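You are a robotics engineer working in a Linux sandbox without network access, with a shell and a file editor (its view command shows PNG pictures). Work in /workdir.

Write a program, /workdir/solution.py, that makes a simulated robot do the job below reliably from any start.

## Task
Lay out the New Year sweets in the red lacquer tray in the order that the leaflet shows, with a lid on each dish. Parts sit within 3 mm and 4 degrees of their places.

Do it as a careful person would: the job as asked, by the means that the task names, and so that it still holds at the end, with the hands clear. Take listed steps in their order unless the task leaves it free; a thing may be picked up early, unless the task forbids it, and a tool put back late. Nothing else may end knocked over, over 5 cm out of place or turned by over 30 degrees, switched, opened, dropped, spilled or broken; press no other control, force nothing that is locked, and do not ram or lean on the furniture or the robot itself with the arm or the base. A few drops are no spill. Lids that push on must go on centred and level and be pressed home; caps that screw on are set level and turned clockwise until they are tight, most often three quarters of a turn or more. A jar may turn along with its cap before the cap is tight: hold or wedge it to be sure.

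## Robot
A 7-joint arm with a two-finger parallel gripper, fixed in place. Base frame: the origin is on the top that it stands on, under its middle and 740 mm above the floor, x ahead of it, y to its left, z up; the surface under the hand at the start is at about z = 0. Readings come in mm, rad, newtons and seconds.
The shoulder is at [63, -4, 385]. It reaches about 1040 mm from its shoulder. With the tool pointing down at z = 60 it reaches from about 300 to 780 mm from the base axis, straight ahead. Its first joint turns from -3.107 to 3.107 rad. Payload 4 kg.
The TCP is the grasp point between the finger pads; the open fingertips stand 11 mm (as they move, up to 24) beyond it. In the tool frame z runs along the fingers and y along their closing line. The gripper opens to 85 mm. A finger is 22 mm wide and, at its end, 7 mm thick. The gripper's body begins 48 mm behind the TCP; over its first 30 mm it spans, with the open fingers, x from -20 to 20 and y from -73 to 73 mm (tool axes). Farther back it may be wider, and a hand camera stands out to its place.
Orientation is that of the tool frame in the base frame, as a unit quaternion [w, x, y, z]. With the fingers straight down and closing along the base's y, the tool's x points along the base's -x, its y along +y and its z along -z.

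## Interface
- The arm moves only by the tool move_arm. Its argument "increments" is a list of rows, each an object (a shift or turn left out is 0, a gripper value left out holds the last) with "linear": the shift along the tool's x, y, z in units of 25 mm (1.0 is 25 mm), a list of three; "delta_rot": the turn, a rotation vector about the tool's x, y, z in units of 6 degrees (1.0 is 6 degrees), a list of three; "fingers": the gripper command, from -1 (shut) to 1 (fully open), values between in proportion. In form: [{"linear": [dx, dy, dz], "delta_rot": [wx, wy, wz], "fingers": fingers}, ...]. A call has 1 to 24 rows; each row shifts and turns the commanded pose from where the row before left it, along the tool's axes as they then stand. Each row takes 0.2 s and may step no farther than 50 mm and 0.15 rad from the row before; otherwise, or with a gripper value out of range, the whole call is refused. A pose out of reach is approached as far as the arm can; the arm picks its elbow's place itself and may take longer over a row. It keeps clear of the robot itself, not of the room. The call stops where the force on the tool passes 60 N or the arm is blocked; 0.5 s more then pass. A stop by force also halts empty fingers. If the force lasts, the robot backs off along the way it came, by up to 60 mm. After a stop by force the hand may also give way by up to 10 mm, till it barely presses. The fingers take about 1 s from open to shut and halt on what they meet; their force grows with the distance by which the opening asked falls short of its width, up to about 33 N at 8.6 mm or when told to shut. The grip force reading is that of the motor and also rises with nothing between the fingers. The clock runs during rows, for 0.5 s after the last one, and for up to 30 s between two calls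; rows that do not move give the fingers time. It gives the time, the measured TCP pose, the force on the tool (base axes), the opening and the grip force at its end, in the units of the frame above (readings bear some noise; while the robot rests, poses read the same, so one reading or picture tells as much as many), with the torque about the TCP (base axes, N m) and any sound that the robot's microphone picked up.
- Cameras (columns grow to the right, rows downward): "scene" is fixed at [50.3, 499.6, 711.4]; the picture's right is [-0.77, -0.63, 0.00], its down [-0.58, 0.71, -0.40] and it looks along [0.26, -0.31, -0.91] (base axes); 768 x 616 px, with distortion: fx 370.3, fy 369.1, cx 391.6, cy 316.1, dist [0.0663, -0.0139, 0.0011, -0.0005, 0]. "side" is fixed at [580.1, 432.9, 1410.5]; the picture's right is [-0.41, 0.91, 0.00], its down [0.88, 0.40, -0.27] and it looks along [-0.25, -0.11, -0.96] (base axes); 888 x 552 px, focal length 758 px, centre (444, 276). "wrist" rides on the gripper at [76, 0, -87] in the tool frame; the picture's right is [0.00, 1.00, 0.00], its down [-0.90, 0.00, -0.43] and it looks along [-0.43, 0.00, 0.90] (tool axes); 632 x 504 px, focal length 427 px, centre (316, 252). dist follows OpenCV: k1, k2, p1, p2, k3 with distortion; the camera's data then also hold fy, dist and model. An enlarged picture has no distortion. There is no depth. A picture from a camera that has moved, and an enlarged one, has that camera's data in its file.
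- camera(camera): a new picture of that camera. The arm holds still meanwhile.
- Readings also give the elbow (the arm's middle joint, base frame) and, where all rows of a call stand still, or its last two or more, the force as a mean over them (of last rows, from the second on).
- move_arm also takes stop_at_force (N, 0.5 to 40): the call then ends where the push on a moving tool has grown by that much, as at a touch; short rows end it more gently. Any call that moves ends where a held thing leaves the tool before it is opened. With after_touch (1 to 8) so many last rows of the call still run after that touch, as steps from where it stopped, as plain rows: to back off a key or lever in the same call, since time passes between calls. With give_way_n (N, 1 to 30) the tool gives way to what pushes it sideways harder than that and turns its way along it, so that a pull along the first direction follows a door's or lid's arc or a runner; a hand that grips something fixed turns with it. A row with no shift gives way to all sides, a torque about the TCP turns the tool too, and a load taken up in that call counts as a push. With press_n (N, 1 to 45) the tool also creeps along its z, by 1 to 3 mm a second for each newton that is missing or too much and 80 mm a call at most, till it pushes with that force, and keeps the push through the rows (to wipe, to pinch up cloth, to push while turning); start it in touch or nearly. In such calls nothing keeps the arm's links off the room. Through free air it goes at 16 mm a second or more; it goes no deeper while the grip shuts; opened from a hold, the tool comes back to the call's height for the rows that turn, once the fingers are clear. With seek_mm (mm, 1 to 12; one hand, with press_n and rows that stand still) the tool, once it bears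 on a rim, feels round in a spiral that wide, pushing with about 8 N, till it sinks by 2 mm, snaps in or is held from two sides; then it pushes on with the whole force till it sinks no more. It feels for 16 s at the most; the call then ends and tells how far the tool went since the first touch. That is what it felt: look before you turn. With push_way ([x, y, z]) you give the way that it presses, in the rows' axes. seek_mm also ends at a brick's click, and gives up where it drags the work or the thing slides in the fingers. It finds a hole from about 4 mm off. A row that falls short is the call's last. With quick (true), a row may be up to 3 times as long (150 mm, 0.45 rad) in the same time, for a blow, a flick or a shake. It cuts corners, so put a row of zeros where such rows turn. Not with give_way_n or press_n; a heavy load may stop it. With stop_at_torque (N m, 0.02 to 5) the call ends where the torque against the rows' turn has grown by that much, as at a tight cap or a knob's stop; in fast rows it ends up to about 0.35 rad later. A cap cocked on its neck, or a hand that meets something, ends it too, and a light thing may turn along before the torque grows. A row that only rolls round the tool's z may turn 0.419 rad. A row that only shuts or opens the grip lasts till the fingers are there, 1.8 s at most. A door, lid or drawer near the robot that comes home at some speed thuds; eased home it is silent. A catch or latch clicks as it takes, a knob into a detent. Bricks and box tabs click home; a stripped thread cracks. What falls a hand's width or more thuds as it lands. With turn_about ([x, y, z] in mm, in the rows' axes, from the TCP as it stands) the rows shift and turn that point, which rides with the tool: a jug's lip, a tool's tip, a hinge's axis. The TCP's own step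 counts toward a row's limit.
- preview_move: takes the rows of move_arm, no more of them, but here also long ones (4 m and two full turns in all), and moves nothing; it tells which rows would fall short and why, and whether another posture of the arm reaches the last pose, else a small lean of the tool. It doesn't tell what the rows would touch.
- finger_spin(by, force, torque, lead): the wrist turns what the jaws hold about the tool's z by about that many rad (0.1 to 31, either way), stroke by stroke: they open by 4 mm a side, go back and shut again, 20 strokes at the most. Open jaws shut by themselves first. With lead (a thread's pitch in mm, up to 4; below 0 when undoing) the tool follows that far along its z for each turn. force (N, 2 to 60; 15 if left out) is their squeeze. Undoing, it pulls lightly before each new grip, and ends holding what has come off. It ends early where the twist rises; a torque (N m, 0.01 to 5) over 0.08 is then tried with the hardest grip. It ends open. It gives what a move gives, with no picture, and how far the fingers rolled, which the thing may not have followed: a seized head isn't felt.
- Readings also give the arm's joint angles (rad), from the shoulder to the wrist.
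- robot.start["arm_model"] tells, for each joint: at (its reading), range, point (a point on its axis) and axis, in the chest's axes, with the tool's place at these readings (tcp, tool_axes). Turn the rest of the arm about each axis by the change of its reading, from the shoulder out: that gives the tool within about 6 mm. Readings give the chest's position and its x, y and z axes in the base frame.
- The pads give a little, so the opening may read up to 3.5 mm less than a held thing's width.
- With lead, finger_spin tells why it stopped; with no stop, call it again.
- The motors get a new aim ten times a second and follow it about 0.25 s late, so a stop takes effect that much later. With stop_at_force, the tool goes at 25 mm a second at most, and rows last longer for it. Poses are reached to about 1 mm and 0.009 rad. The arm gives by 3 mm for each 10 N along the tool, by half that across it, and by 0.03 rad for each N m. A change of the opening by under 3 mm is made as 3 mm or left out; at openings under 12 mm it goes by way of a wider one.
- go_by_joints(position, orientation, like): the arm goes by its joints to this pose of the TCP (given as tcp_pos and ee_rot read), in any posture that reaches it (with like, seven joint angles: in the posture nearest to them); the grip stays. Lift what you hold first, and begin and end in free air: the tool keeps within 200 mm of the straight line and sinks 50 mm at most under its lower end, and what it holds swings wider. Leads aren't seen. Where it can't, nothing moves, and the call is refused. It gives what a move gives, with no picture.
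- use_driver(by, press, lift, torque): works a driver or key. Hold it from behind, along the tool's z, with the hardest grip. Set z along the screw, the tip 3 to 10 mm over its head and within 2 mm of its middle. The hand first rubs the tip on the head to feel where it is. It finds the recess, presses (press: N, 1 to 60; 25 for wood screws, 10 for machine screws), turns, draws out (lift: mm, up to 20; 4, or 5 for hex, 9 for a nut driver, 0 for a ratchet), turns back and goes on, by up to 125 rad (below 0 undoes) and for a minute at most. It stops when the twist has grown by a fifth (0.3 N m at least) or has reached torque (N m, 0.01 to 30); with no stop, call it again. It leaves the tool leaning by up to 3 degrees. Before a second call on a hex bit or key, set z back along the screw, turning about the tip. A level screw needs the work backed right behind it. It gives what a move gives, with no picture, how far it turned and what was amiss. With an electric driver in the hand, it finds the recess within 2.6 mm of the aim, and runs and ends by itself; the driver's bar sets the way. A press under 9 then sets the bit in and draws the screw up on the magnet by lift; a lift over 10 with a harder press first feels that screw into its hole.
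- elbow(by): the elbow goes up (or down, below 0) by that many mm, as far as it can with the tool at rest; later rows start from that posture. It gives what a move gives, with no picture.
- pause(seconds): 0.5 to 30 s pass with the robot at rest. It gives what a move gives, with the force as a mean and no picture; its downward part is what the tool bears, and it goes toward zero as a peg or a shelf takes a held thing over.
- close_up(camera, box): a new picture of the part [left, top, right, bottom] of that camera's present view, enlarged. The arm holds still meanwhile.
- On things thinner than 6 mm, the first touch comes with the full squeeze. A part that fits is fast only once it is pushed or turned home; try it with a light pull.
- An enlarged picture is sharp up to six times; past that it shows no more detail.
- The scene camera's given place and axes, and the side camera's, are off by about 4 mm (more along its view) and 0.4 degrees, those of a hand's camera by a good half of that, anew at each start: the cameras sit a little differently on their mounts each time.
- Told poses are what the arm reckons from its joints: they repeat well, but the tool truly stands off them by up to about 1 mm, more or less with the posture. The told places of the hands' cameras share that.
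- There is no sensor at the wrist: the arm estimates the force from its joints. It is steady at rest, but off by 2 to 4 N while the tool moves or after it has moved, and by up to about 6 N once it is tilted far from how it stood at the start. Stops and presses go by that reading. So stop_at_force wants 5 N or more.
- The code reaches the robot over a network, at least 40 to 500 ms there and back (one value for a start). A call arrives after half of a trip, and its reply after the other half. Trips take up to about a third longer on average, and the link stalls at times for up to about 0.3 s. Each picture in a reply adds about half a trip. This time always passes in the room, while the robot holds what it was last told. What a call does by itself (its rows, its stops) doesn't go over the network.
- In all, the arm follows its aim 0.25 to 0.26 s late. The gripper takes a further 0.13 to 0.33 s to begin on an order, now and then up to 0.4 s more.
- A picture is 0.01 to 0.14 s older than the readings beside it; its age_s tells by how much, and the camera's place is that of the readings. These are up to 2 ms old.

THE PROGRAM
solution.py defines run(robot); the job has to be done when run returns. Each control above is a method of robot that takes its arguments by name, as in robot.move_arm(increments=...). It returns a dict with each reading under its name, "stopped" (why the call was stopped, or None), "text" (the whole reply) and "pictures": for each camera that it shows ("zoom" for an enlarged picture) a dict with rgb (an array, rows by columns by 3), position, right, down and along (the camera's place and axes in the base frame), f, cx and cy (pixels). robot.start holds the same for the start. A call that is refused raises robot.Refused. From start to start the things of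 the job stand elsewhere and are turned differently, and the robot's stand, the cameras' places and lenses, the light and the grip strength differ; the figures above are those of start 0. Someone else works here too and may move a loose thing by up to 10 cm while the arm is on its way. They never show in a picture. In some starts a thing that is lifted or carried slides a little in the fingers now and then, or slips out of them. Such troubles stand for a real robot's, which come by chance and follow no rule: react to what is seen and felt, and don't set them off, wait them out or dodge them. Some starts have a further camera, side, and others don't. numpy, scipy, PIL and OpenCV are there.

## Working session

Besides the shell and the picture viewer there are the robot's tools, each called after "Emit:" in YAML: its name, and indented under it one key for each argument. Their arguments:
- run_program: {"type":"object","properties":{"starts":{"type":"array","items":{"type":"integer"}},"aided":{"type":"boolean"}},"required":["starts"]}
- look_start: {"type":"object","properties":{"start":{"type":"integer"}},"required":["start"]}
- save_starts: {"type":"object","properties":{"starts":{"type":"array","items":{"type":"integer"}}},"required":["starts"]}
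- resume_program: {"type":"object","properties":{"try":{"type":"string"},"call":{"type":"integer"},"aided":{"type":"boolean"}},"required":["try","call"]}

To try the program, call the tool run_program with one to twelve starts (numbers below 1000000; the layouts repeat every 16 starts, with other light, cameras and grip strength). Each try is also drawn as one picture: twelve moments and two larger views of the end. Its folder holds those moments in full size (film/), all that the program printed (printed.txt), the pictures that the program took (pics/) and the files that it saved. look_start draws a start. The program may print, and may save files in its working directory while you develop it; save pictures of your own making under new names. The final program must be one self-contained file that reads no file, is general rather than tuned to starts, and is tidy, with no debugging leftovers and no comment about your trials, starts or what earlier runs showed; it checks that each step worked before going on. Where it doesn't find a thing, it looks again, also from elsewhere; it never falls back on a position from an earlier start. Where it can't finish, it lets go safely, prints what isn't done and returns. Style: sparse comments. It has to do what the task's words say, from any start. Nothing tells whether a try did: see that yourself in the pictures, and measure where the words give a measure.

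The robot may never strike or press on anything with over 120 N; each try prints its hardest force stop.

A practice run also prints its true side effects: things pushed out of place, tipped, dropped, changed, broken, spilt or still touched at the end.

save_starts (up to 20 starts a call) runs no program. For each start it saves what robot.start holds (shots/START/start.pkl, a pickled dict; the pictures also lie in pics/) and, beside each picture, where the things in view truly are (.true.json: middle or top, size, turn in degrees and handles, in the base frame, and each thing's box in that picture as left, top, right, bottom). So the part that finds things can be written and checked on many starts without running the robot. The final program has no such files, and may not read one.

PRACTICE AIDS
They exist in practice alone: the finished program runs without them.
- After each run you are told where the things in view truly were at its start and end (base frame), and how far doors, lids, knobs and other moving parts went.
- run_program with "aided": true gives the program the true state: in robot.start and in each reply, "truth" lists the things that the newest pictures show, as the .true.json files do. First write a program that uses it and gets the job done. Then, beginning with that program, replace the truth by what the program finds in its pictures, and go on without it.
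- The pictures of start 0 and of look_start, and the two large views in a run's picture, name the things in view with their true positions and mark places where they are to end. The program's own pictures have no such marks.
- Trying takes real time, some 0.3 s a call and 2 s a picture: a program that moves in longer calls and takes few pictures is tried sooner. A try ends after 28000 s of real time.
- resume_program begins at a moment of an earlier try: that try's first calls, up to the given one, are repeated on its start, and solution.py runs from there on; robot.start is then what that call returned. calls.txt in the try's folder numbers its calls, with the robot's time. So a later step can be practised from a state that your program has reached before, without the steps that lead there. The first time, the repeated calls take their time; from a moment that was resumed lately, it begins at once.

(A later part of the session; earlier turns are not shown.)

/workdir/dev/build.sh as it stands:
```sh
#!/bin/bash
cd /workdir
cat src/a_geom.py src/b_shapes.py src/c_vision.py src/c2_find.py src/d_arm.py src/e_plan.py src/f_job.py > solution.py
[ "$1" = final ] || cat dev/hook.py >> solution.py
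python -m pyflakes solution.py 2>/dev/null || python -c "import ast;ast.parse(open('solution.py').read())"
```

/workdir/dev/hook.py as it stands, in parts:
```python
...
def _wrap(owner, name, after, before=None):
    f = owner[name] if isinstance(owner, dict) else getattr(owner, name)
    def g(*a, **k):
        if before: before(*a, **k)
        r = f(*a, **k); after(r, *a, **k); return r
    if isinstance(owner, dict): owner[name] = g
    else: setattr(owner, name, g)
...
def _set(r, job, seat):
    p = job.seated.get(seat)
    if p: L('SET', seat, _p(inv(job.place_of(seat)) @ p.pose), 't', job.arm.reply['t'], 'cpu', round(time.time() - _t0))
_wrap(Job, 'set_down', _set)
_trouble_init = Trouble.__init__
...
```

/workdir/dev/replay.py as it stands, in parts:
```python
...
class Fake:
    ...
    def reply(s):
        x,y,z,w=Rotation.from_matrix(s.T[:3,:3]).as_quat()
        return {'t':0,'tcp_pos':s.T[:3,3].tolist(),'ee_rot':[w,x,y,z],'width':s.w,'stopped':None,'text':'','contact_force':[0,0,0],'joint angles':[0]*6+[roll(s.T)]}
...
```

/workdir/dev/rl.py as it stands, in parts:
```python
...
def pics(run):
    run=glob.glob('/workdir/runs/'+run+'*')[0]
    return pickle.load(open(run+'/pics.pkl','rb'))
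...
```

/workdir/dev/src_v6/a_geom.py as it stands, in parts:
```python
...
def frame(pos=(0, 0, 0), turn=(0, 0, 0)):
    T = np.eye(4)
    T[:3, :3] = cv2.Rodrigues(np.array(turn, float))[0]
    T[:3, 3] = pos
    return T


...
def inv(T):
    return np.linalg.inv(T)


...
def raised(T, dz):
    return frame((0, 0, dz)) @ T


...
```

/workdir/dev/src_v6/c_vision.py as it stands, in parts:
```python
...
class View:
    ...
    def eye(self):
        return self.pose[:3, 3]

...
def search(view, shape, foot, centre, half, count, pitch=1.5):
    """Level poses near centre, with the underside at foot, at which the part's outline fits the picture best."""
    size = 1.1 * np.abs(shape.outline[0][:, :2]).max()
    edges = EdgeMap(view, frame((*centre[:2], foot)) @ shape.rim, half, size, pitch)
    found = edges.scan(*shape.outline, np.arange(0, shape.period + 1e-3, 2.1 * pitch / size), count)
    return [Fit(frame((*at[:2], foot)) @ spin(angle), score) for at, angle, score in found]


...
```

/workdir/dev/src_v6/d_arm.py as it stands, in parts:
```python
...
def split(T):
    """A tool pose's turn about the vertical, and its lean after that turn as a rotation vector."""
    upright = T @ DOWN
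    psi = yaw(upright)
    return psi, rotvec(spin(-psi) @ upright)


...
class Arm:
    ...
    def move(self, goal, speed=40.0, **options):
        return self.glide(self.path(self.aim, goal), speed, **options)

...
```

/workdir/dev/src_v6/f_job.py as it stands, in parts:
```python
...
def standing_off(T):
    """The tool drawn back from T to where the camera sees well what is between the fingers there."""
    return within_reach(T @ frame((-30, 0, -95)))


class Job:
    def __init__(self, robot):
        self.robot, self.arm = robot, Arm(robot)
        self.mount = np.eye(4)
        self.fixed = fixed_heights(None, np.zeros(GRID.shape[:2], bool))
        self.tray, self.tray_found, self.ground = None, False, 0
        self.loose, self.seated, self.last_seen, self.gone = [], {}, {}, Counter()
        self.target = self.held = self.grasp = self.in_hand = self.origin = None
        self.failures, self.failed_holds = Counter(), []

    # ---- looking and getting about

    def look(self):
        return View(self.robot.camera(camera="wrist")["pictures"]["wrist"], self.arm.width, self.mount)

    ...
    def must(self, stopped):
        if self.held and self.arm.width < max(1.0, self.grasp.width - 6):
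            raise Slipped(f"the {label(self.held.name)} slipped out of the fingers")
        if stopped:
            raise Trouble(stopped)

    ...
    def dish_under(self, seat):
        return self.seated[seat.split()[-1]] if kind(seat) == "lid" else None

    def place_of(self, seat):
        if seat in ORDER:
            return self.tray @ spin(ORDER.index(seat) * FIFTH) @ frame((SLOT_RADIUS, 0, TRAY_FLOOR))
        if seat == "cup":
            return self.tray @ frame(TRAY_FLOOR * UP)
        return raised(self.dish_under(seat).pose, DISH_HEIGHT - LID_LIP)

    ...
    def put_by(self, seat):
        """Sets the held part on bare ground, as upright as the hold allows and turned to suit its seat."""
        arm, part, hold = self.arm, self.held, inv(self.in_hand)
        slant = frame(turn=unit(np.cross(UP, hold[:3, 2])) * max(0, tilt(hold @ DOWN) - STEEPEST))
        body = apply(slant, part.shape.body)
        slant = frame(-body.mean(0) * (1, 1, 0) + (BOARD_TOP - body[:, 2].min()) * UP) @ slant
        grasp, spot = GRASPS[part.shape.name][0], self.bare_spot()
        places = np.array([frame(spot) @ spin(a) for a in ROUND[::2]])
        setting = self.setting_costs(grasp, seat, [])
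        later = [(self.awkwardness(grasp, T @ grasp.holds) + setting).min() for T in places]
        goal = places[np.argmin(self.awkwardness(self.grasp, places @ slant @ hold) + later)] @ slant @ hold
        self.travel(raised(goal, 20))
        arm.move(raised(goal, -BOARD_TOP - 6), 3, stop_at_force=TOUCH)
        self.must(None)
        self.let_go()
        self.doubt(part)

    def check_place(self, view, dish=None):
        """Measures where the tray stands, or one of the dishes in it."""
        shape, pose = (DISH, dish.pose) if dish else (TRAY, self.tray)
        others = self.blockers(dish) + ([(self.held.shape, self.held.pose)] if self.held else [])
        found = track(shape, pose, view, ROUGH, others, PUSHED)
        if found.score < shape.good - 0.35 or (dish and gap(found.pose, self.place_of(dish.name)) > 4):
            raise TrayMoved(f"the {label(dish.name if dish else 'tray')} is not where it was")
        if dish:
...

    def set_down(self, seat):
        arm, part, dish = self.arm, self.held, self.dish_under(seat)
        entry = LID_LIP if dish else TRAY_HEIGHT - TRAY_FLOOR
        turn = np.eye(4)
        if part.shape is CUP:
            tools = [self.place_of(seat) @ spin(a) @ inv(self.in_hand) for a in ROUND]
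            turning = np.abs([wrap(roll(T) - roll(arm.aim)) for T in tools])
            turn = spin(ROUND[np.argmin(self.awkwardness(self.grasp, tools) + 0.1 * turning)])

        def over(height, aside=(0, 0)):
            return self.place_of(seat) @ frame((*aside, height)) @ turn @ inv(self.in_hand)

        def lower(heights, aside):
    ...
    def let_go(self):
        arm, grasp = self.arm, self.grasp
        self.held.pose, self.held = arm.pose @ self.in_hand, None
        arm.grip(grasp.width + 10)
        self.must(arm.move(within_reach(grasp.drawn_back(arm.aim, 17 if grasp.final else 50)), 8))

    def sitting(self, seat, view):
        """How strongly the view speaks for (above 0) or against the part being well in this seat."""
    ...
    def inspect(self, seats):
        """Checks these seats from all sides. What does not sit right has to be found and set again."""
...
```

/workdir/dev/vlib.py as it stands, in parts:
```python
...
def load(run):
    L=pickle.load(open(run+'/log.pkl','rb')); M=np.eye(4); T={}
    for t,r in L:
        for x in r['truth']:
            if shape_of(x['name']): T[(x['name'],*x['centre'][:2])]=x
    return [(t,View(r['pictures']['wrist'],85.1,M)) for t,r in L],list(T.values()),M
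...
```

```bash
cd /workdir && cat > dev/y3.py <<'E'
import re,glob,sys,numpy as np
np.set_printoptions(precision=2,suppress=True,linewidth=200)
num=lambda s:np.array(s.split(),float)
rot=lambda a:np.array([[np.cos(a),-np.sin(a)],[np.sin(a),np.cos(a)]])
runs=[]
for f in sorted(sum((glob.glob(f'runs/{r}*/log.txt') for r in sys.argv[1:]),[])):
    ls=open(f).read().split('\n'); rows=[]
    for i,l in enumerate(ls):
        if not l.startswith('SET') or 'cup' in l: continue
        k='lid' if 'lid on' in l else 'dish'
        v=num(re.search(r'\[(.*?)\]',l).group(1))
        j=i-1
        while j>i-9 and 'stopped' not in ls[j]: j-=1
        if 'stopped' not in ls[j]: continue
        fit=[x for x in ls[j:i] if 'fit' in x and ' '+k+' ' in x]
        if not fit: continue
        pose=num(re.search(r'\[(.*?)\]',fit[0]).group(1)); a=np.radians(pose[3])
        B=lambda j:[num(x) for x in re.findall(r'\[(.*?)\]',ls[j])]
        try: d=(B(j+3)[0]-B(j)[0])[:2]
        except Exception: continue
        e=rot(a)@v[:2]
        rows.append((k,e,e-0.6*B(j)[1][:2],np.arctan2(-d[1],-d[0]),B(j)[0],a))
    if len(rows)>7: runs.append((f[5:-8],rows))
def model(name,basis):
    res=[];cs=[]
    for n,rows in runs:
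        M=np.concatenate([basis(r) for r in rows]); y=np.concatenate([r[2] for r in rows])
        c=np.linalg.lstsq(M,y,rcond=None)[0]; res.append(((y-M@c)**2).sum()/(len(y)-M.shape[1])); cs.append(c)
    print(name,'res',np.sqrt(np.mean(res)).round(3),'mean',np.mean(cs,0),'sd',np.std(cs,0))
print('raw',np.sqrt(np.mean([r[2]**2 for _,rows in runs for r in rows])))
model('base',lambda r:np.eye(2)); model('tool',lambda r:rot(r[3])); model('slot',lambda r:rot(r[5])); model('both',lambda r:np.c_[np.eye(2),rot(r[3])])
model('base by kind',lambda r:np.c_[np.eye(2)*(r[0]=='lid'),np.eye(2)*(r[0]!='lid')])
for n,rows in runs: print(n,*[np.mean([r[2] for r in rows if r[0]==k],0) for k in('dish','lid')],rows[0][4][:2])
E
python dev/y3.py 018 021 022 023 026 027
```

```text
raw 0.4949908514948968
base res 0.345 mean [0.19 0.13] sd [0.36 0.31]
tool res 0.48 mean [0.12 0.01] sd [0.21 0.12]
slot res 0.508 mean [ 0.02 -0.01] sd [0.13 0.09]
both res 0.325 mean [0.17 0.12 0.04 0.04] sd [0.37 0.32 0.18 0.14]
base by kind res 0.335 mean [0.24 0.12 0.13 0.13] sd [0.35 0.34 0.41 0.31]
018_start102 [-0.23 -0.57] [ 0.14 -0.51] [337.8  10.8]
018_start104 [-0.39  0.45] [-0.55  0.65] [224.3 278. ]
018_start105 [ 0.18 -0.22] [ 0.54 -0.09] [256.5 205.4]
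018_start96 [0.26 0.66] [0.   1.07] [243.7 281. ]
018_start97 [0.61 0.13] [ 0.76 -0.46] [ 284.  -100.5]
018_start98 [ 0.53 -0.41] [ 0.46 -0.12] [269.4 260.1]
018_start99 [-0.67  0.12] [-0.33  0.  ] [365.1  24.4]
021_start103 [0.04 0.17] [0.26 0.37] [251.9 197.5]
021_start217 [ 0.67 -0.26] [0.72 0.02] [257.6 205.2]
021_start218 [-0.37  0.56] [0.24 0.14] [292.1 -74.4]
021_start219 [0.49 0.66] [0.49 0.72] [220.9 185.9]
021_start221 [-0.18  0.24] [0.05 0.5 ] [227.1 248.4]
021_start230 [0.41 0.06] [0.57 0.07] [337.4  10. ]
021_start233 [ 0.65 -0.37] [0.52 0.02] [256.6 204.8]
021_start238 [-0.57 -0.12] [-0.41 -0.3 ] [284.5 -84.9]
022_start58 [0.33 0.14] [ 0.23 -0.02] [292.9 -76.8]
022_start59 [-0.5  -0.11] [-0.32 -0.15] [219.8 186.1]
022_start60 [0.35 0.29] [ 0.37 -0.15] [267.5 257.8]
022_start61 [0.88 0.1 ] [ 0.49 -0.1 ] [227.2 247.1]
022_start62 [-0.02  0.12] [0.27 0.08] [284.8 -83.3]
022_start63 [0.36 0.46] [0.51 0.17] [203.6 210.3]
023_start65 [-0.06  0.37] [0.66 0.3 ] [ 283.4 -101.2]
023_start69 [-0.33  0.47] [-0.26  0.57] [236.9 281.3]
026_start230 [0.58 0.21] [0.44 0.07] [337.5  10.5]
026_start311 [0.04 0.1 ] [-0.05  0.  ] [253.2 199.5]
026_start63 [0.17 0.02] [0.51 0.3 ] [203.4 210.6]
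027_start311 [ 0.19 -0.  ] [0.14 0.09] [251.9 198.9]
027_start63 [0.21 0.45] [0.4  0.22] [203.7 210. ]
```

```bash
cd /workdir && cat > dev/y4.py <<'E'
import pickle,glob,numpy as np,sys
np.set_printoptions(precision=2,suppress=True,linewidth=200)
for f in sorted(sum((glob.glob(f'/workdir/runs/{r}*/pics.pkl') for r in sys.argv[1:]),[])):
    t=pickle.load(open(f,'rb'))[-1].get('truth')
    if not t: continue
    c=np.array([x for x in t if 'lacquer' in x['name']][0]['centre'][:2])
    g=lambda k:np.mean([x['centre'][:2] for x in t if k in x['name'] and 'board' not in x['name']],0)
    print(f.split('/')[3],'dish',g('sweet dish')-c,'lid-dish',g('petal lid')-g('sweet dish'),'cup',g('cup')-c)
E
python dev/y4.py 022 023 026 027
```

```text
022_start58 dish [0.2 0.6] lid-dish [0.8 0. ] cup [0. 0.]
022_start59 dish [-0.8 -0.6] lid-dish [-0.2 -0.2] cup [0. 0.]
022_start60 dish [0.8 0. ] lid-dish [0.4 0.2] cup [1. 0.]
022_start61 dish [0.6 0.6] lid-dish [ 0.4 -0.6] cup [0. 1.]
022_start62 dish [-0.6  0.8] lid-dish [ 0.4 -0.4] cup [0. 0.]
022_start63 dish [0.8 0.2] lid-dish [0.2 0. ] cup [1. 0.]
023_start65 dish [0.2 0. ] lid-dish [0.  0.4] cup [1. 0.]
023_start69 dish [-0.6  0.4] lid-dish [0.2 0.2] cup [-1.  1.]
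026_start230 dish [ 0.8 -0.6] lid-dish [0.8 0.2] cup [1. 0.]
026_start311 dish [-0.2  0.2] lid-dish [ 0.2 -0.4] cup [0. 0.]
026_start63 dish [1.  0.2] lid-dish [0.2 0.4] cup [0. 0.]
027_start311 dish [-0.2 -0.2] lid-dish [0.4 0.2] cup [0. 1.]
027_start63 dish [0.8 0.4] lid-dish [0.8 0.6] cup [1. 0.]
```

```bash
cd /workdir && grep -n "class Part" -B2 -A8 src/*.py | cut -d- -f3- ; grep -n "^def offset" -A4 src/a_geom.py;  grep -n "^def stepped" -A4 src/a_geom.py; grep -n import src/a_geom.py
```

```text
@dataclass(eq=False)
src/c2_find.py:13:class Part:
    name: str
    shape: Shape
    pose: np.ndarray


def traits(shape, pose, views):
    """How grainy the part's top looks, how much its middle stands out, and its tints. Or None if no view shows it."""
    rim = shape.outline[0]
100:def offset(A, B):
101-    """The step that takes pose A to pose B."""
102-    return np.r_[B[:3, 3] - A[:3, 3], rotvec(B @ inv(A))]
103-
93:def stepped(T, step):
94-    """T shifted by step[:3] and turned about its origin by step[3:], in base axes."""
95-    out = frame(turn=step[3:]) @ T
96-    out[:3, 3] = T[:3, 3] + step[:3]
97-    return out
6:from collections import Counter
7:from contextlib import suppress
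8:from dataclasses import dataclass
9:from itertools import product
11:import cv2
12:import numpy as np
13:from scipy import fft, ndimage
14:from scipy.optimize import linear_sum_assignment
15:from scipy.spatial.transform import Rotation
```

```bash
cd /workdir && python - <<'E'
p='src/f_job.py'; s=open(p).read()
def rep(a,b):
    global s
    assert s.count(a)==1,a
    s=s.replace(a,b)
rep('''        self.failures, self.failed_holds = Counter(), []
''','''        self.failures, self.failed_holds = Counter(), []
        self.drifts, self.misses = [], {}
''')
rep('''    def set_down(self, seat):
        arm, part, dish = self.arm, self.held, self.dish_under(seat)
''','''    def miss(self, seat, part):
        return (part.pose - self.place_of(seat))[:3, 3] * (1, 1, 0)

    def allowance(self, dish):
        """The shift of the aim that makes up for the arm's drift on its way down, and for some of a dish's miss."""
        drift = sum(self.drifts, np.zeros(3)) / (len(self.drifts) + 1)
        return frame(-drift - 0.4 * self.misses.get(dish, 0))

    def set_down(self, seat):
        arm, part, dish = self.arm, self.held, self.dish_under(seat)
''')
rep('''            return self.place_of(seat) @ frame((*aside, height)) @ turn @ inv(self.in_hand)
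''','''            return self.allowance(dish) @ self.place_of(seat) @ frame((*aside, height)) @ turn @ inv(self.in_hand)
''')
rep('''        self.let_go()
        self.loose.remove(part)
        self.seated[seat], part.pose = part, self.place_of(seat)
        self.must(arm.move(standing_off(raised(arm.aim, -30))))
        if self.sitting(seat, self.look()) <= 0:
            self.inspect([seat])
''','''        self.let_go()
        reckoned = self.miss(seat, part)
        self.loose.remove(part)
        self.seated[seat], part.pose = part, self.place_of(seat)
        self.must(arm.move(standing_off(raised(arm.aim, -30))))
        if self.sitting(seat, self.look()) <= 0:
            self.inspect([seat])
        self.misses[part] = self.miss(seat, part)
        self.drifts.append(self.misses[part] - reckoned)
''')
open(p,'w').write(s)
p='dev/hook.py'; s=open(p).read()
rep("""'t', job.arm.reply['t'], 'cpu', round(time.time() - _t0))
_wrap(Job, 'set_down', _set)""","""'t', job.arm.reply['t'], 'cpu', round(time.time() - _t0), 'miss', job.misses[p][:2], 'drift', job.drifts[-1][:2], 'allow', job.allowance(None)[:2, 3])
_wrap(Job, 'set_down', _set)""")
open(p,'w').write(s)
E
dev/build.sh
```

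```text
(no output)
```

Emit:
run_program:
  starts: [316,224,96,219]
  aided: true

```text
start 316: the program ran to its end; ended at 590 s after 348 calls; force stops 0; side effects: none; picture: runs/033_start316/film.png
truly, at the start (base frame, mm): red lacquer tray middle [326.0, 281.0, 10.0], turned 80.0 degrees; white sweet dish middle [226.0, 665.0, 25.0], turned 139.0 degrees; clear petal lid middle [445.0, 36.0, 20.0], turned 126.0 degrees; orange sweet dish middle [402.0, 643.0, 25.0], turned -93.0 degrees; clear petal lid middle [389.0, -62.0, 20.0], turned -90.0 degrees; green sweet dish middle [264.0, 562.0, 25.0], turned -93.0 degrees; clear petal lid middle [389.0, -150.0, 20.0], turned -90.0 degrees; yellow sweet dish middle [393.0, 467.0, 25.0], turned -93.0 degrees; clear petal lid middle [274.0, 52.0, 20.0], turned -10.0 degrees; blue sweet dish middle [397.0, 555.0, 25.0], turned -93.0 degrees; clear petal lid middle [272.0, -105.0, 20.0], turned 145.0 degrees; gold lotus seed cup middle [224.0, 478.0, 39.0], turned -37.0 degrees; sweet dish board middle [331.0, 558.0, 4.0], turned -93.0 degrees
truly, at the end (base frame, mm): red lacquer tray middle [326.0, 282.0, 10.0], turned 80.0 degrees; white sweet dish middle [270.0, 254.0, 27.0], turned -154.0 degrees; clear petal lid middle [336.0, 220.0, 50.0], turned -82.0 degrees; orange sweet dish middle [336.0, 219.0, 27.0], turned -82.0 degrees; clear petal lid middle [388.0, 270.0, 50.0], turned -9.0 degrees; green sweet dish middle [389.0, 270.0, 27.0], turned -10.0 degrees; clear petal lid middle [283.0, 327.0, 50.0], turned 134.0 degrees; yellow sweet dish middle [355.0, 337.0, 27.0], turned 62.0 degrees; clear petal lid middle [355.0, 337.0, 50.0], turned 62.0 degrees; blue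 sweet dish middle [282.0, 327.0, 27.0], turned 134.0 degrees; clear petal lid middle [270.0, 254.0, 50.0], turned -154.0 degrees; gold lotus seed cup middle [326.0, 282.0, 41.0], turned -56.0 degrees; sweet tray leaflet middle [575.0, 420.0, 133.0], turned -90.0 degrees; sweet dish board middle [331.0, 558.0, 4.0], turned -93.0 degrees; dish lid board middle [322.0, -62.0, 4.0], turned -90.0 degrees
Trying again: the orange dish is not where it was
All is in place.

start 224: the program ran to its end; ended at 610 s after 358 calls; force stops 0; side effects: none; picture: runs/033_start224/film.png
truly, at the start (base frame, mm): red lacquer tray middle [307.0, 270.0, 10.0], turned -97.0 degrees; white sweet dish middle [194.0, 659.0, 25.0], turned 179.0 degrees; clear petal lid middle [420.0, 78.0, 20.0], turned -50.0 degrees; orange sweet dish middle [319.0, 676.0, 25.0], turned 109.0 degrees; clear petal lid middle [401.0, -39.0, 20.0], turned 99.0 degrees; green sweet dish middle [241.0, 545.0, 25.0], turned -82.0 degrees; clear petal lid middle [358.0, -134.0, 20.0], turned -92.0 degrees; yellow sweet dish middle [353.0, 444.0, 25.0], turned -76.0 degrees; clear petal lid middle [217.0, 41.0, 20.0], turned -102.0 degrees; blue sweet dish middle [374.0, 564.0, 25.0], turned -82.0 degrees; clear petal lid middle [231.0, -75.0, 20.0], turned 55.0 degrees; gold lotus seed cup middle [253.0, 458.0, 39.0], turned -82.0 degrees; sweet dish board middle [307.0, 555.0, 4.0], turned -82.0 degrees
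truly, at the end (base frame, mm): red lacquer tray middle [307.0, 270.0, 10.0], turned -97.0 degrees; white sweet dish middle [245.0, 278.0, 27.0], turned 173.0 degrees; clear petal lid middle [283.0, 212.0, 50.0], turned -115.0 degrees; orange sweet dish middle [282.0, 212.0, 27.0], turned -115.0 degrees; clear petal lid middle [294.0, 333.0, 50.0], turned 102.0 degrees; green sweet dish middle [354.0, 227.0, 27.0], turned -43.0 degrees; clear petal lid middle [362.0, 301.0, 50.0], turned 29.0 degrees; yellow sweet dish middle [362.0, 301.0, 27.0], turned 29.0 degrees; clear petal lid middle [354.0, 227.0, 50.0], turned -43.0 degrees; blue sweet dish middle [294.0, 333.0, 27.0], turned 101.0 degrees; clear petal lid middle [246.0, 277.0, 50.0], turned 173.0 degrees; gold lotus seed cup middle [308.0, 271.0, 41.0], turned -103.0 degrees; sweet tray leaflet middle [564.0, 427.0, 133.0], turned -90.0 degrees; sweet dish board middle [307.0, 555.0, 4.0], turned -82.0 degrees; dish lid board middle [294.0, -44.0, 4.0], turned -92.0 degrees
Trying again: the yellow dish slipped out of the fingers
All is in place.

start 96: the program ran to its end; ended at 568 s after 334 calls; force stops 0; side effects: none; picture: runs/033_start96/film.png
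truly, at the start (base frame, mm): red lacquer tray middle [307.0, 270.0, 10.0], turned -97.0 degrees; white sweet dish middle [194.0, 659.0, 25.0], turned 179.0 degrees; clear petal lid middle [420.0, 78.0, 20.0], turned -50.0 degrees; orange sweet dish middle [319.0, 676.0, 25.0], turned 109.0 degrees; clear petal lid middle [401.0, -38.0, 20.0], turned 99.0 degrees; green sweet dish middle [241.0, 545.0, 25.0], turned -82.0 degrees; clear petal lid middle [358.0, -134.0, 20.0], turned -92.0 degrees; yellow sweet dish middle [353.0, 444.0, 25.0], turned -76.0 degrees; clear petal lid middle [217.0, 41.0, 20.0], turned -102.0 degrees; blue sweet dish middle [373.0, 564.0, 25.0], turned -82.0 degrees; clear petal lid middle [231.0, -75.0, 20.0], turned 56.0 degrees; gold lotus seed cup middle [253.0, 458.0, 39.0], turned -82.0 degrees; sweet tray leaflet middle [564.0, 427.0, 133.0], turned -90.0 degrees; dish lid board middle [294.0, -44.0, 4.0], turned -92.0 degrees
truly, at the end (base frame, mm): red lacquer tray middle [307.0, 270.0, 10.0], turned -97.0 degrees; white sweet dish middle [244.0, 279.0, 27.0], turned 173.0 degrees; clear petal lid middle [295.0, 333.0, 50.0], turned 101.0 degrees; orange sweet dish middle [282.0, 214.0, 27.0], turned -114.0 degrees; clear petal lid middle [281.0, 214.0, 50.0], turned -115.0 degrees; green sweet dish middle [354.0, 228.0, 27.0], turned -42.0 degrees; clear petal lid middle [353.0, 229.0, 50.0], turned -42.0 degrees; yellow sweet dish middle [363.0, 302.0, 27.0], turned 30.0 degrees; clear petal lid middle [362.0, 302.0, 50.0], turned 29.0 degrees; blue sweet dish middle [295.0, 332.0, 27.0], turned 101.0 degrees; clear petal lid middle [244.0, 278.0, 50.0], turned 173.0 degrees; gold lotus seed cup middle [307.0,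 271.0, 41.0], turned -103.0 degrees; sweet tray leaflet middle [564.0, 427.0, 133.0], turned -90.0 degrees; dish lid board middle [294.0, -44.0, 4.0], turned -92.0 degrees; sweet dish board middle [307.0, 555.0, 4.0], turned -82.0 degrees
All is in place.

start 219: the program ran to its end; ended at 588 s after 332 calls; force stops 0; side effects: none; picture: runs/033_start219/film.png
truly, at the start (base frame, mm): red lacquer tray middle [284.0, 190.0, 10.0], turned 60.0 degrees; white sweet dish middle [279.0, 639.0, 24.0], turned 5.0 degrees; clear petal lid middle [389.0, -24.0, 20.0], turned -90.0 degrees; orange sweet dish middle [389.0, 588.0, 25.0], turned -90.0 degrees; clear petal lid middle [389.0, -112.0, 20.0], turned -90.0 degrees; green sweet dish middle [266.0, 527.0, 25.0], turned -93.0 degrees; clear petal lid middle [389.0, -200.0, 20.0], turned -90.0 degrees; yellow sweet dish middle [408.0, 377.0, 25.0], turned 82.0 degrees; clear petal lid middle [245.0, -14.0, 20.0], turned 105.0 degrees; blue sweet dish middle [389.0, 500.0, 25.0], turned -90.0 degrees; clear petal lid middle [232.0, -110.0, 20.0], turned -96.0 degrees; gold lotus seed cup middle [287.0, 407.0, 39.0], turned -173.0 degrees; sweet dish board middle [322.0, 500.0, 4.0], turned -90.0 degrees; sweet tray leaflet middle [575.0, 367.0, 133.0], turned -90.0 degrees
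truly, at the end (base frame, mm): red lacquer tray middle [284.0, 190.0, 10.0], turned 60.0 degrees; white sweet dish middle [222.0, 184.0, 27.0], turned -174.0 degrees; clear petal lid middle [331.0, 233.0, 50.0], turned 43.0 degrees; orange sweet dish middle [272.0, 128.0, 27.0], turned -102.0 degrees; clear petal lid middle [339.0, 159.0, 50.0], turned -30.0 degrees; green sweet dish middle [339.0, 159.0, 27.0], turned -30.0 degrees; clear petal lid middle [271.0, 128.0, 50.0], turned -102.0 degrees; yellow sweet dish middle [331.0, 233.0, 27.0], turned 43.0 degrees; clear petal lid middle [222.0, 183.0, 50.0], turned -174.0 degrees; blue sweet dish middle [259.0, 248.0, 27.0], turned 114.0 degrees; clear petal lid middle [258.0, 248.0, 50.0], turned 114.0 degrees; gold lotus seed cup middle [284.0, 190.0, 41.0], turned 163.0 degrees; sweet tray leaflet middle [575.0, 367.0, 133.0], turned -90.0 degrees; sweet dish board middle [322.0, 500.0, 4.0], turned -90.0 degrees; dish lid board middle [322.0, -112.0, 4.0], turned -90.0 degrees
All is in place.
```

```bash
cd /workdir && dev/build.sh final; python dev/y1.py 033 | tail -3; python dev/y4.py 033; grep -h "^SET" runs/033_start316/log.txt runs/033_start96/log.txt | sed 's/\[[^]]*\] t.*miss/ miss/'; grep -h "TROUBLE" runs/033*/log.txt; grep -c "stopped" runs/033*/log.txt
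```

```text
dish 20 mean [0.2 0.4 0.2] sd [0.7 0.8 0.4] top [1.4 1.4 1.5 1.7 1.9 2. ] [1. 1. 1. 1.]
lid 20 mean [-0.1  0.5  0.2] sd [0.8 0.8 0.4] top [1.3 1.5 1.5 1.7 2.  2.8] [1. 1. 1. 1.]
lid-dish 20 mean [-0.2  0.1  0. ] sd [0.6 0.6 0.4] top [1.  1.  1.  1.  1.4 1.4] [1. 1. 1. 1.]
033_start219 dish [0.6 0.4] lid-dish [-0.4 -0.2] cup [0. 0.]
033_start224 dish [0.4 0.2] lid-dish [ 0.4 -0.2] cup [1. 1.]
033_start316 dish [ 0.4 -0.6] lid-dish [0.  0.2] cup [0. 0.]
033_start96 dish [0.6 1. ] lid-dish [-0.6  0.2] cup [0. 1.]
SET white  miss [0.3  0.44] drift [ 0.59 -0.12] allow [-0.29  0.06]
SET orange  miss [0.09 0.15] drift [ 0.33 -0.28] allow [-0.31  0.13]
SET green  miss [ 0.12 -0.59] drift [ 0.32 -0.68] allow [-0.31  0.27]
SET yellow  miss [-0.14 -0.35] drift [ 0.43 -0.2 ] allow [-0.33  0.25]
SET blue  miss [0.2  0.12] drift [ 0.52 -0.42] allow [-0.37  0.28]
SET cup  miss [-0.61  0.22] drift [0.88 0.08] allow [-0.44  0.23]
SET lid on orange  miss [0.03 0.73] drift [0.11 0.06] allow [-0.4   0.19]
SET lid on blue  miss [ 0.   -0.18] drift [-0.33 -0.17] allow [-0.32  0.19]
SET lid on green  miss [0.04 0.11] drift [ 0.75 -0.4 ] allow [-0.36  0.21]
SET lid on yellow  miss [-0.01  0.26] drift [ 0.72 -0.28] allow [-0.39  0.22]
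SET lid on white  miss [ 0.   -0.31] drift [ 0.03 -0.83] allow [-0.36  0.27]
SET white  miss [-0.65  0.64] drift [0.36 0.66] allow [-0.18 -0.33]
SET orange  miss [0.76 1.04] drift [0.51 1.29] allow [-0.29 -0.65]
SET green  miss [0.38 0.22] drift [0.2  0.75] allow [-0.27 -0.68]
SET yellow  miss [0.76 0.25] drift [0.26 0.42] allow [-0.27 -0.62]
SET blue  miss [0.24 0.02] drift [0.51 0.66] allow [-0.31 -0.63]
SET cup  miss [0.19 0.44] drift [0.46 0.41] allow [-0.33 -0.6 ]
SET lid on blue  miss [-0.21  0.09] drift [0.56 0.88] allow [-0.36 -0.63]
SET lid on orange  miss [-0.02  0.04] drift [0.31 1.08] allow [-0.35 -0.68]
SET lid on green  miss [-0.81  0.34] drift [0.08 0.67] allow [-0.32 -0.68]
SET lid on white  miss [-0.73 -0.22] drift [-0.59  0.79] allow [-0.24 -0.69]
SET lid on yellow  miss [-0.62  0.66] drift [-0.13  1.11] allow [-0.21 -0.73]
TROUBLE the yellow dish slipped out of the fingers
TROUBLE the yellow dish slipped out of the fingers
TROUBLE the orange dish is not where it was
runs/033_start219/log.txt:11
runs/033_start224/log.txt:11
runs/033_start316/log.txt:11
runs/033_start96/log.txt:11
```

```bash
cd /workdir && grep -h "^SET" runs/033_start224/log.txt | sed 's/\[[^]]*\] t.*miss/ miss/'; grep -n "^SET lid on orange" -B12 runs/033_start224/log.txt | cut -c1-200; grep "fit.*tray" runs/033_start224/log.txt | sed 's/.*err//' | tr '\n' ' '
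```

```text
SET white  miss [0.86 0.23] drift [1.06 0.46] allow [-0.53 -0.23]
SET orange  miss [ 0.7  -0.21] drift [ 0.75 -0.1 ] allow [-0.6  -0.12]
SET green  miss [ 0.49 -0.56] drift [ 0.86 -0.6 ] allow [-0.67  0.06]
SET yellow  miss [-0.05 -0.06] drift [ 1.17 -0.13] allow [-0.77  0.07]
SET blue  miss [-0.57  0.77] drift [0.74 0.14] allow [-0.76  0.04]
SET cup  miss [0.38 0.58] drift [ 1.33 -0.1 ] allow [-0.84  0.05]
SET lid on yellow  miss [0.38 0.22] drift [ 1.12 -0.03] allow [-0.88  0.05]
SET lid on orange  miss [ 1.13 -0.18] drift [1.1  0.35] allow [-0.9  0. ]
SET lid on blue  miss [ 0.48 -0.1 ] drift [ 0.73 -0.09] allow [-0.89  0.01]
SET lid on white  miss [-0.12 -0.31] drift [ 0.5 -0.6] allow [-0.85  0.06]
SET lid on green  miss [1.03 0.14] drift [ 1.28 -0.08] allow [-0.89  0.07]
242-  fit pic67 dish [ 282.28  212.04    9.43 -114.89    0.  ] score 1.00 share 1.00 d [ 0.6 -0.3  0. ] [0.  0.  0.1] err [ 0.28  0.04 -0.57  0.11  0.  ]
243-    mv n4 t442 [282.  211.8 125. ] miss [ 0.6 -0.2 -0.7] [ 0.  -0.1  0. ] F [ 0. -2.  0.] w 14.0 q [ 0.2 -0.5  0.9] 
244-    mv n4 t444 [281.7 211.6  99. ] miss [ 0.3 -0.4  0.3] [ 0.  -0.1 -0.1] F [ 0. -1.  2.] w 14.0 q [ 0.2 -0.5  0.9] 
245-  fit pic68 lid [ 282.26  211.82   64.   -115.      0.09] score 0.92 share 0.69 d [ 0. -0.  0.] [0. 0. 0.] err [ 0.22 -0.16 -0.5   0.    0.09]
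246-    mv n3 t445 [281.1 212.4  86.6] miss [-0.3  0.3 -0.1] [ 0.  -0.1 -0.1] F [0. 0. 2.] w 14.0 q [ 0.1 -0.5  0.9] 
247-    mv n2 t446 [281.  212.2  83.7] miss [-0.4  0.1  0.5] [ 0.  -0.1 -0.1] F [1. 0. 3.] w 14.0 q [ 0.1 -0.5  0.9] 
248-    mv n2 t447 [281.6 211.8  79.7] miss [ 0.2 -0.3 -0.5] [-0.1 -0.  -0.1] F [ 2. -0.  2.] w 14.0 q [ 0.1 -0.5  0.9] 
249-    mv n7 t450 [282.5 211.4  72.9] miss [ 1.1 -0.7  4.2] [ 0.  -0.1 -0.1] F [0. 2. 3.] w 14.0 q [ 0.1 -0.5  0.9] stopped in row 7: the force on the tool changed by as much as was asked; the comman
250-    mv n1 t450 [281.2 211.7  72.9] miss [-1.3  0.3  0. ] [-0. -0. -0.] F [1. 1. 2.] w 24.5 q [ 0.1 -0.5  0.9] 
251-    mv n5 t452 [281.8 211.9 102.1] miss [ 0.3  0.3 -0.1] [-0.2  0.4  0.1] F [ 1. -1. -1.] w 24.5 q [ 0.2 -0.5  0.9] 
252-    mv n3 t453 [268.6 184.2 167.2] miss [-0.2 -0.6  0.1] [-0.1  0.1  0.1] F [1. 1. 1.] w 24.5 q [ 0.3 -0.4  0.8] 
253-  fit pic69 lid [ 283.41  211.86   38.4  -115.35    0.  ] score 0.81 share 1.00 d [ 1.1 -0.2 -0. ] [-0.  -0.  -0.5] err [ 0.41 -0.14 -0.1  -0.35  0.  ]
254:SET lid on orange [-0.31  1.1   0.   -0.46  0.  ] t 453.3 cpu 669 miss [ 1.13 -0.18] drift [1.1  0.35] allow [-0.9  0. ]
 [ 0.54 -0.36  0.04  0.23  0.  ]  [ 0.23 -0.57 -0.04  0.28  0.  ]  [ 0.7   0.02 -0.11  0.35  0.  ]  [ 0.73 -0.26 -0.35  0.38  0.  ]  [ 0.54 -0.03 -0.34  0.23  0.  ]  [ 0.59 -0.12 -0.35  0.1   0.  ]  [ 0.37 -0.06 -0.43  0.12  0.  ]  [ 0.48  0.17 -0.5   0.21  0.  ]  [ 0.47  0.1  -0.47  0.39  0.  ]  [ 0.76  0.07 -0.51  0.19  0.  ]  [ 0.81 -0.06 -0.62  0.19  0.  ]  [ 0.44 -0.26 -0.62  0.2   0.  ]  [ 0.55  0.11 -0.61  0.19  0.  ]  [ 0.61  0.16 -0.6   0.19  0.  ]  [ 0.59  0.1  -0.58  0.2   0.  ]  [ 0.59  0.09 -0.55  0.2   0.  ]  [ 0.67 -0.24 -0.53  0.18  0.  ]  [ 0.68 -0.3  -0.52  0.18  0.  ] 
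```

```bash
cd /workdir && dev/build.sh final && python dev/names.py; grep -n -i -E "hook|chaos|truth|pickle|open\(|debug|start [0-9]" solution.py; md5sum solution.py; rm -rf dev/src_v7; cp -r src dev/src_v7
```

```text
unused ['_', '__init__', '__post_init__']
undefined []
attrs? []
long [] lines 1598
0e7f67adf4e2e1f911549535793f161b  solution.py
```

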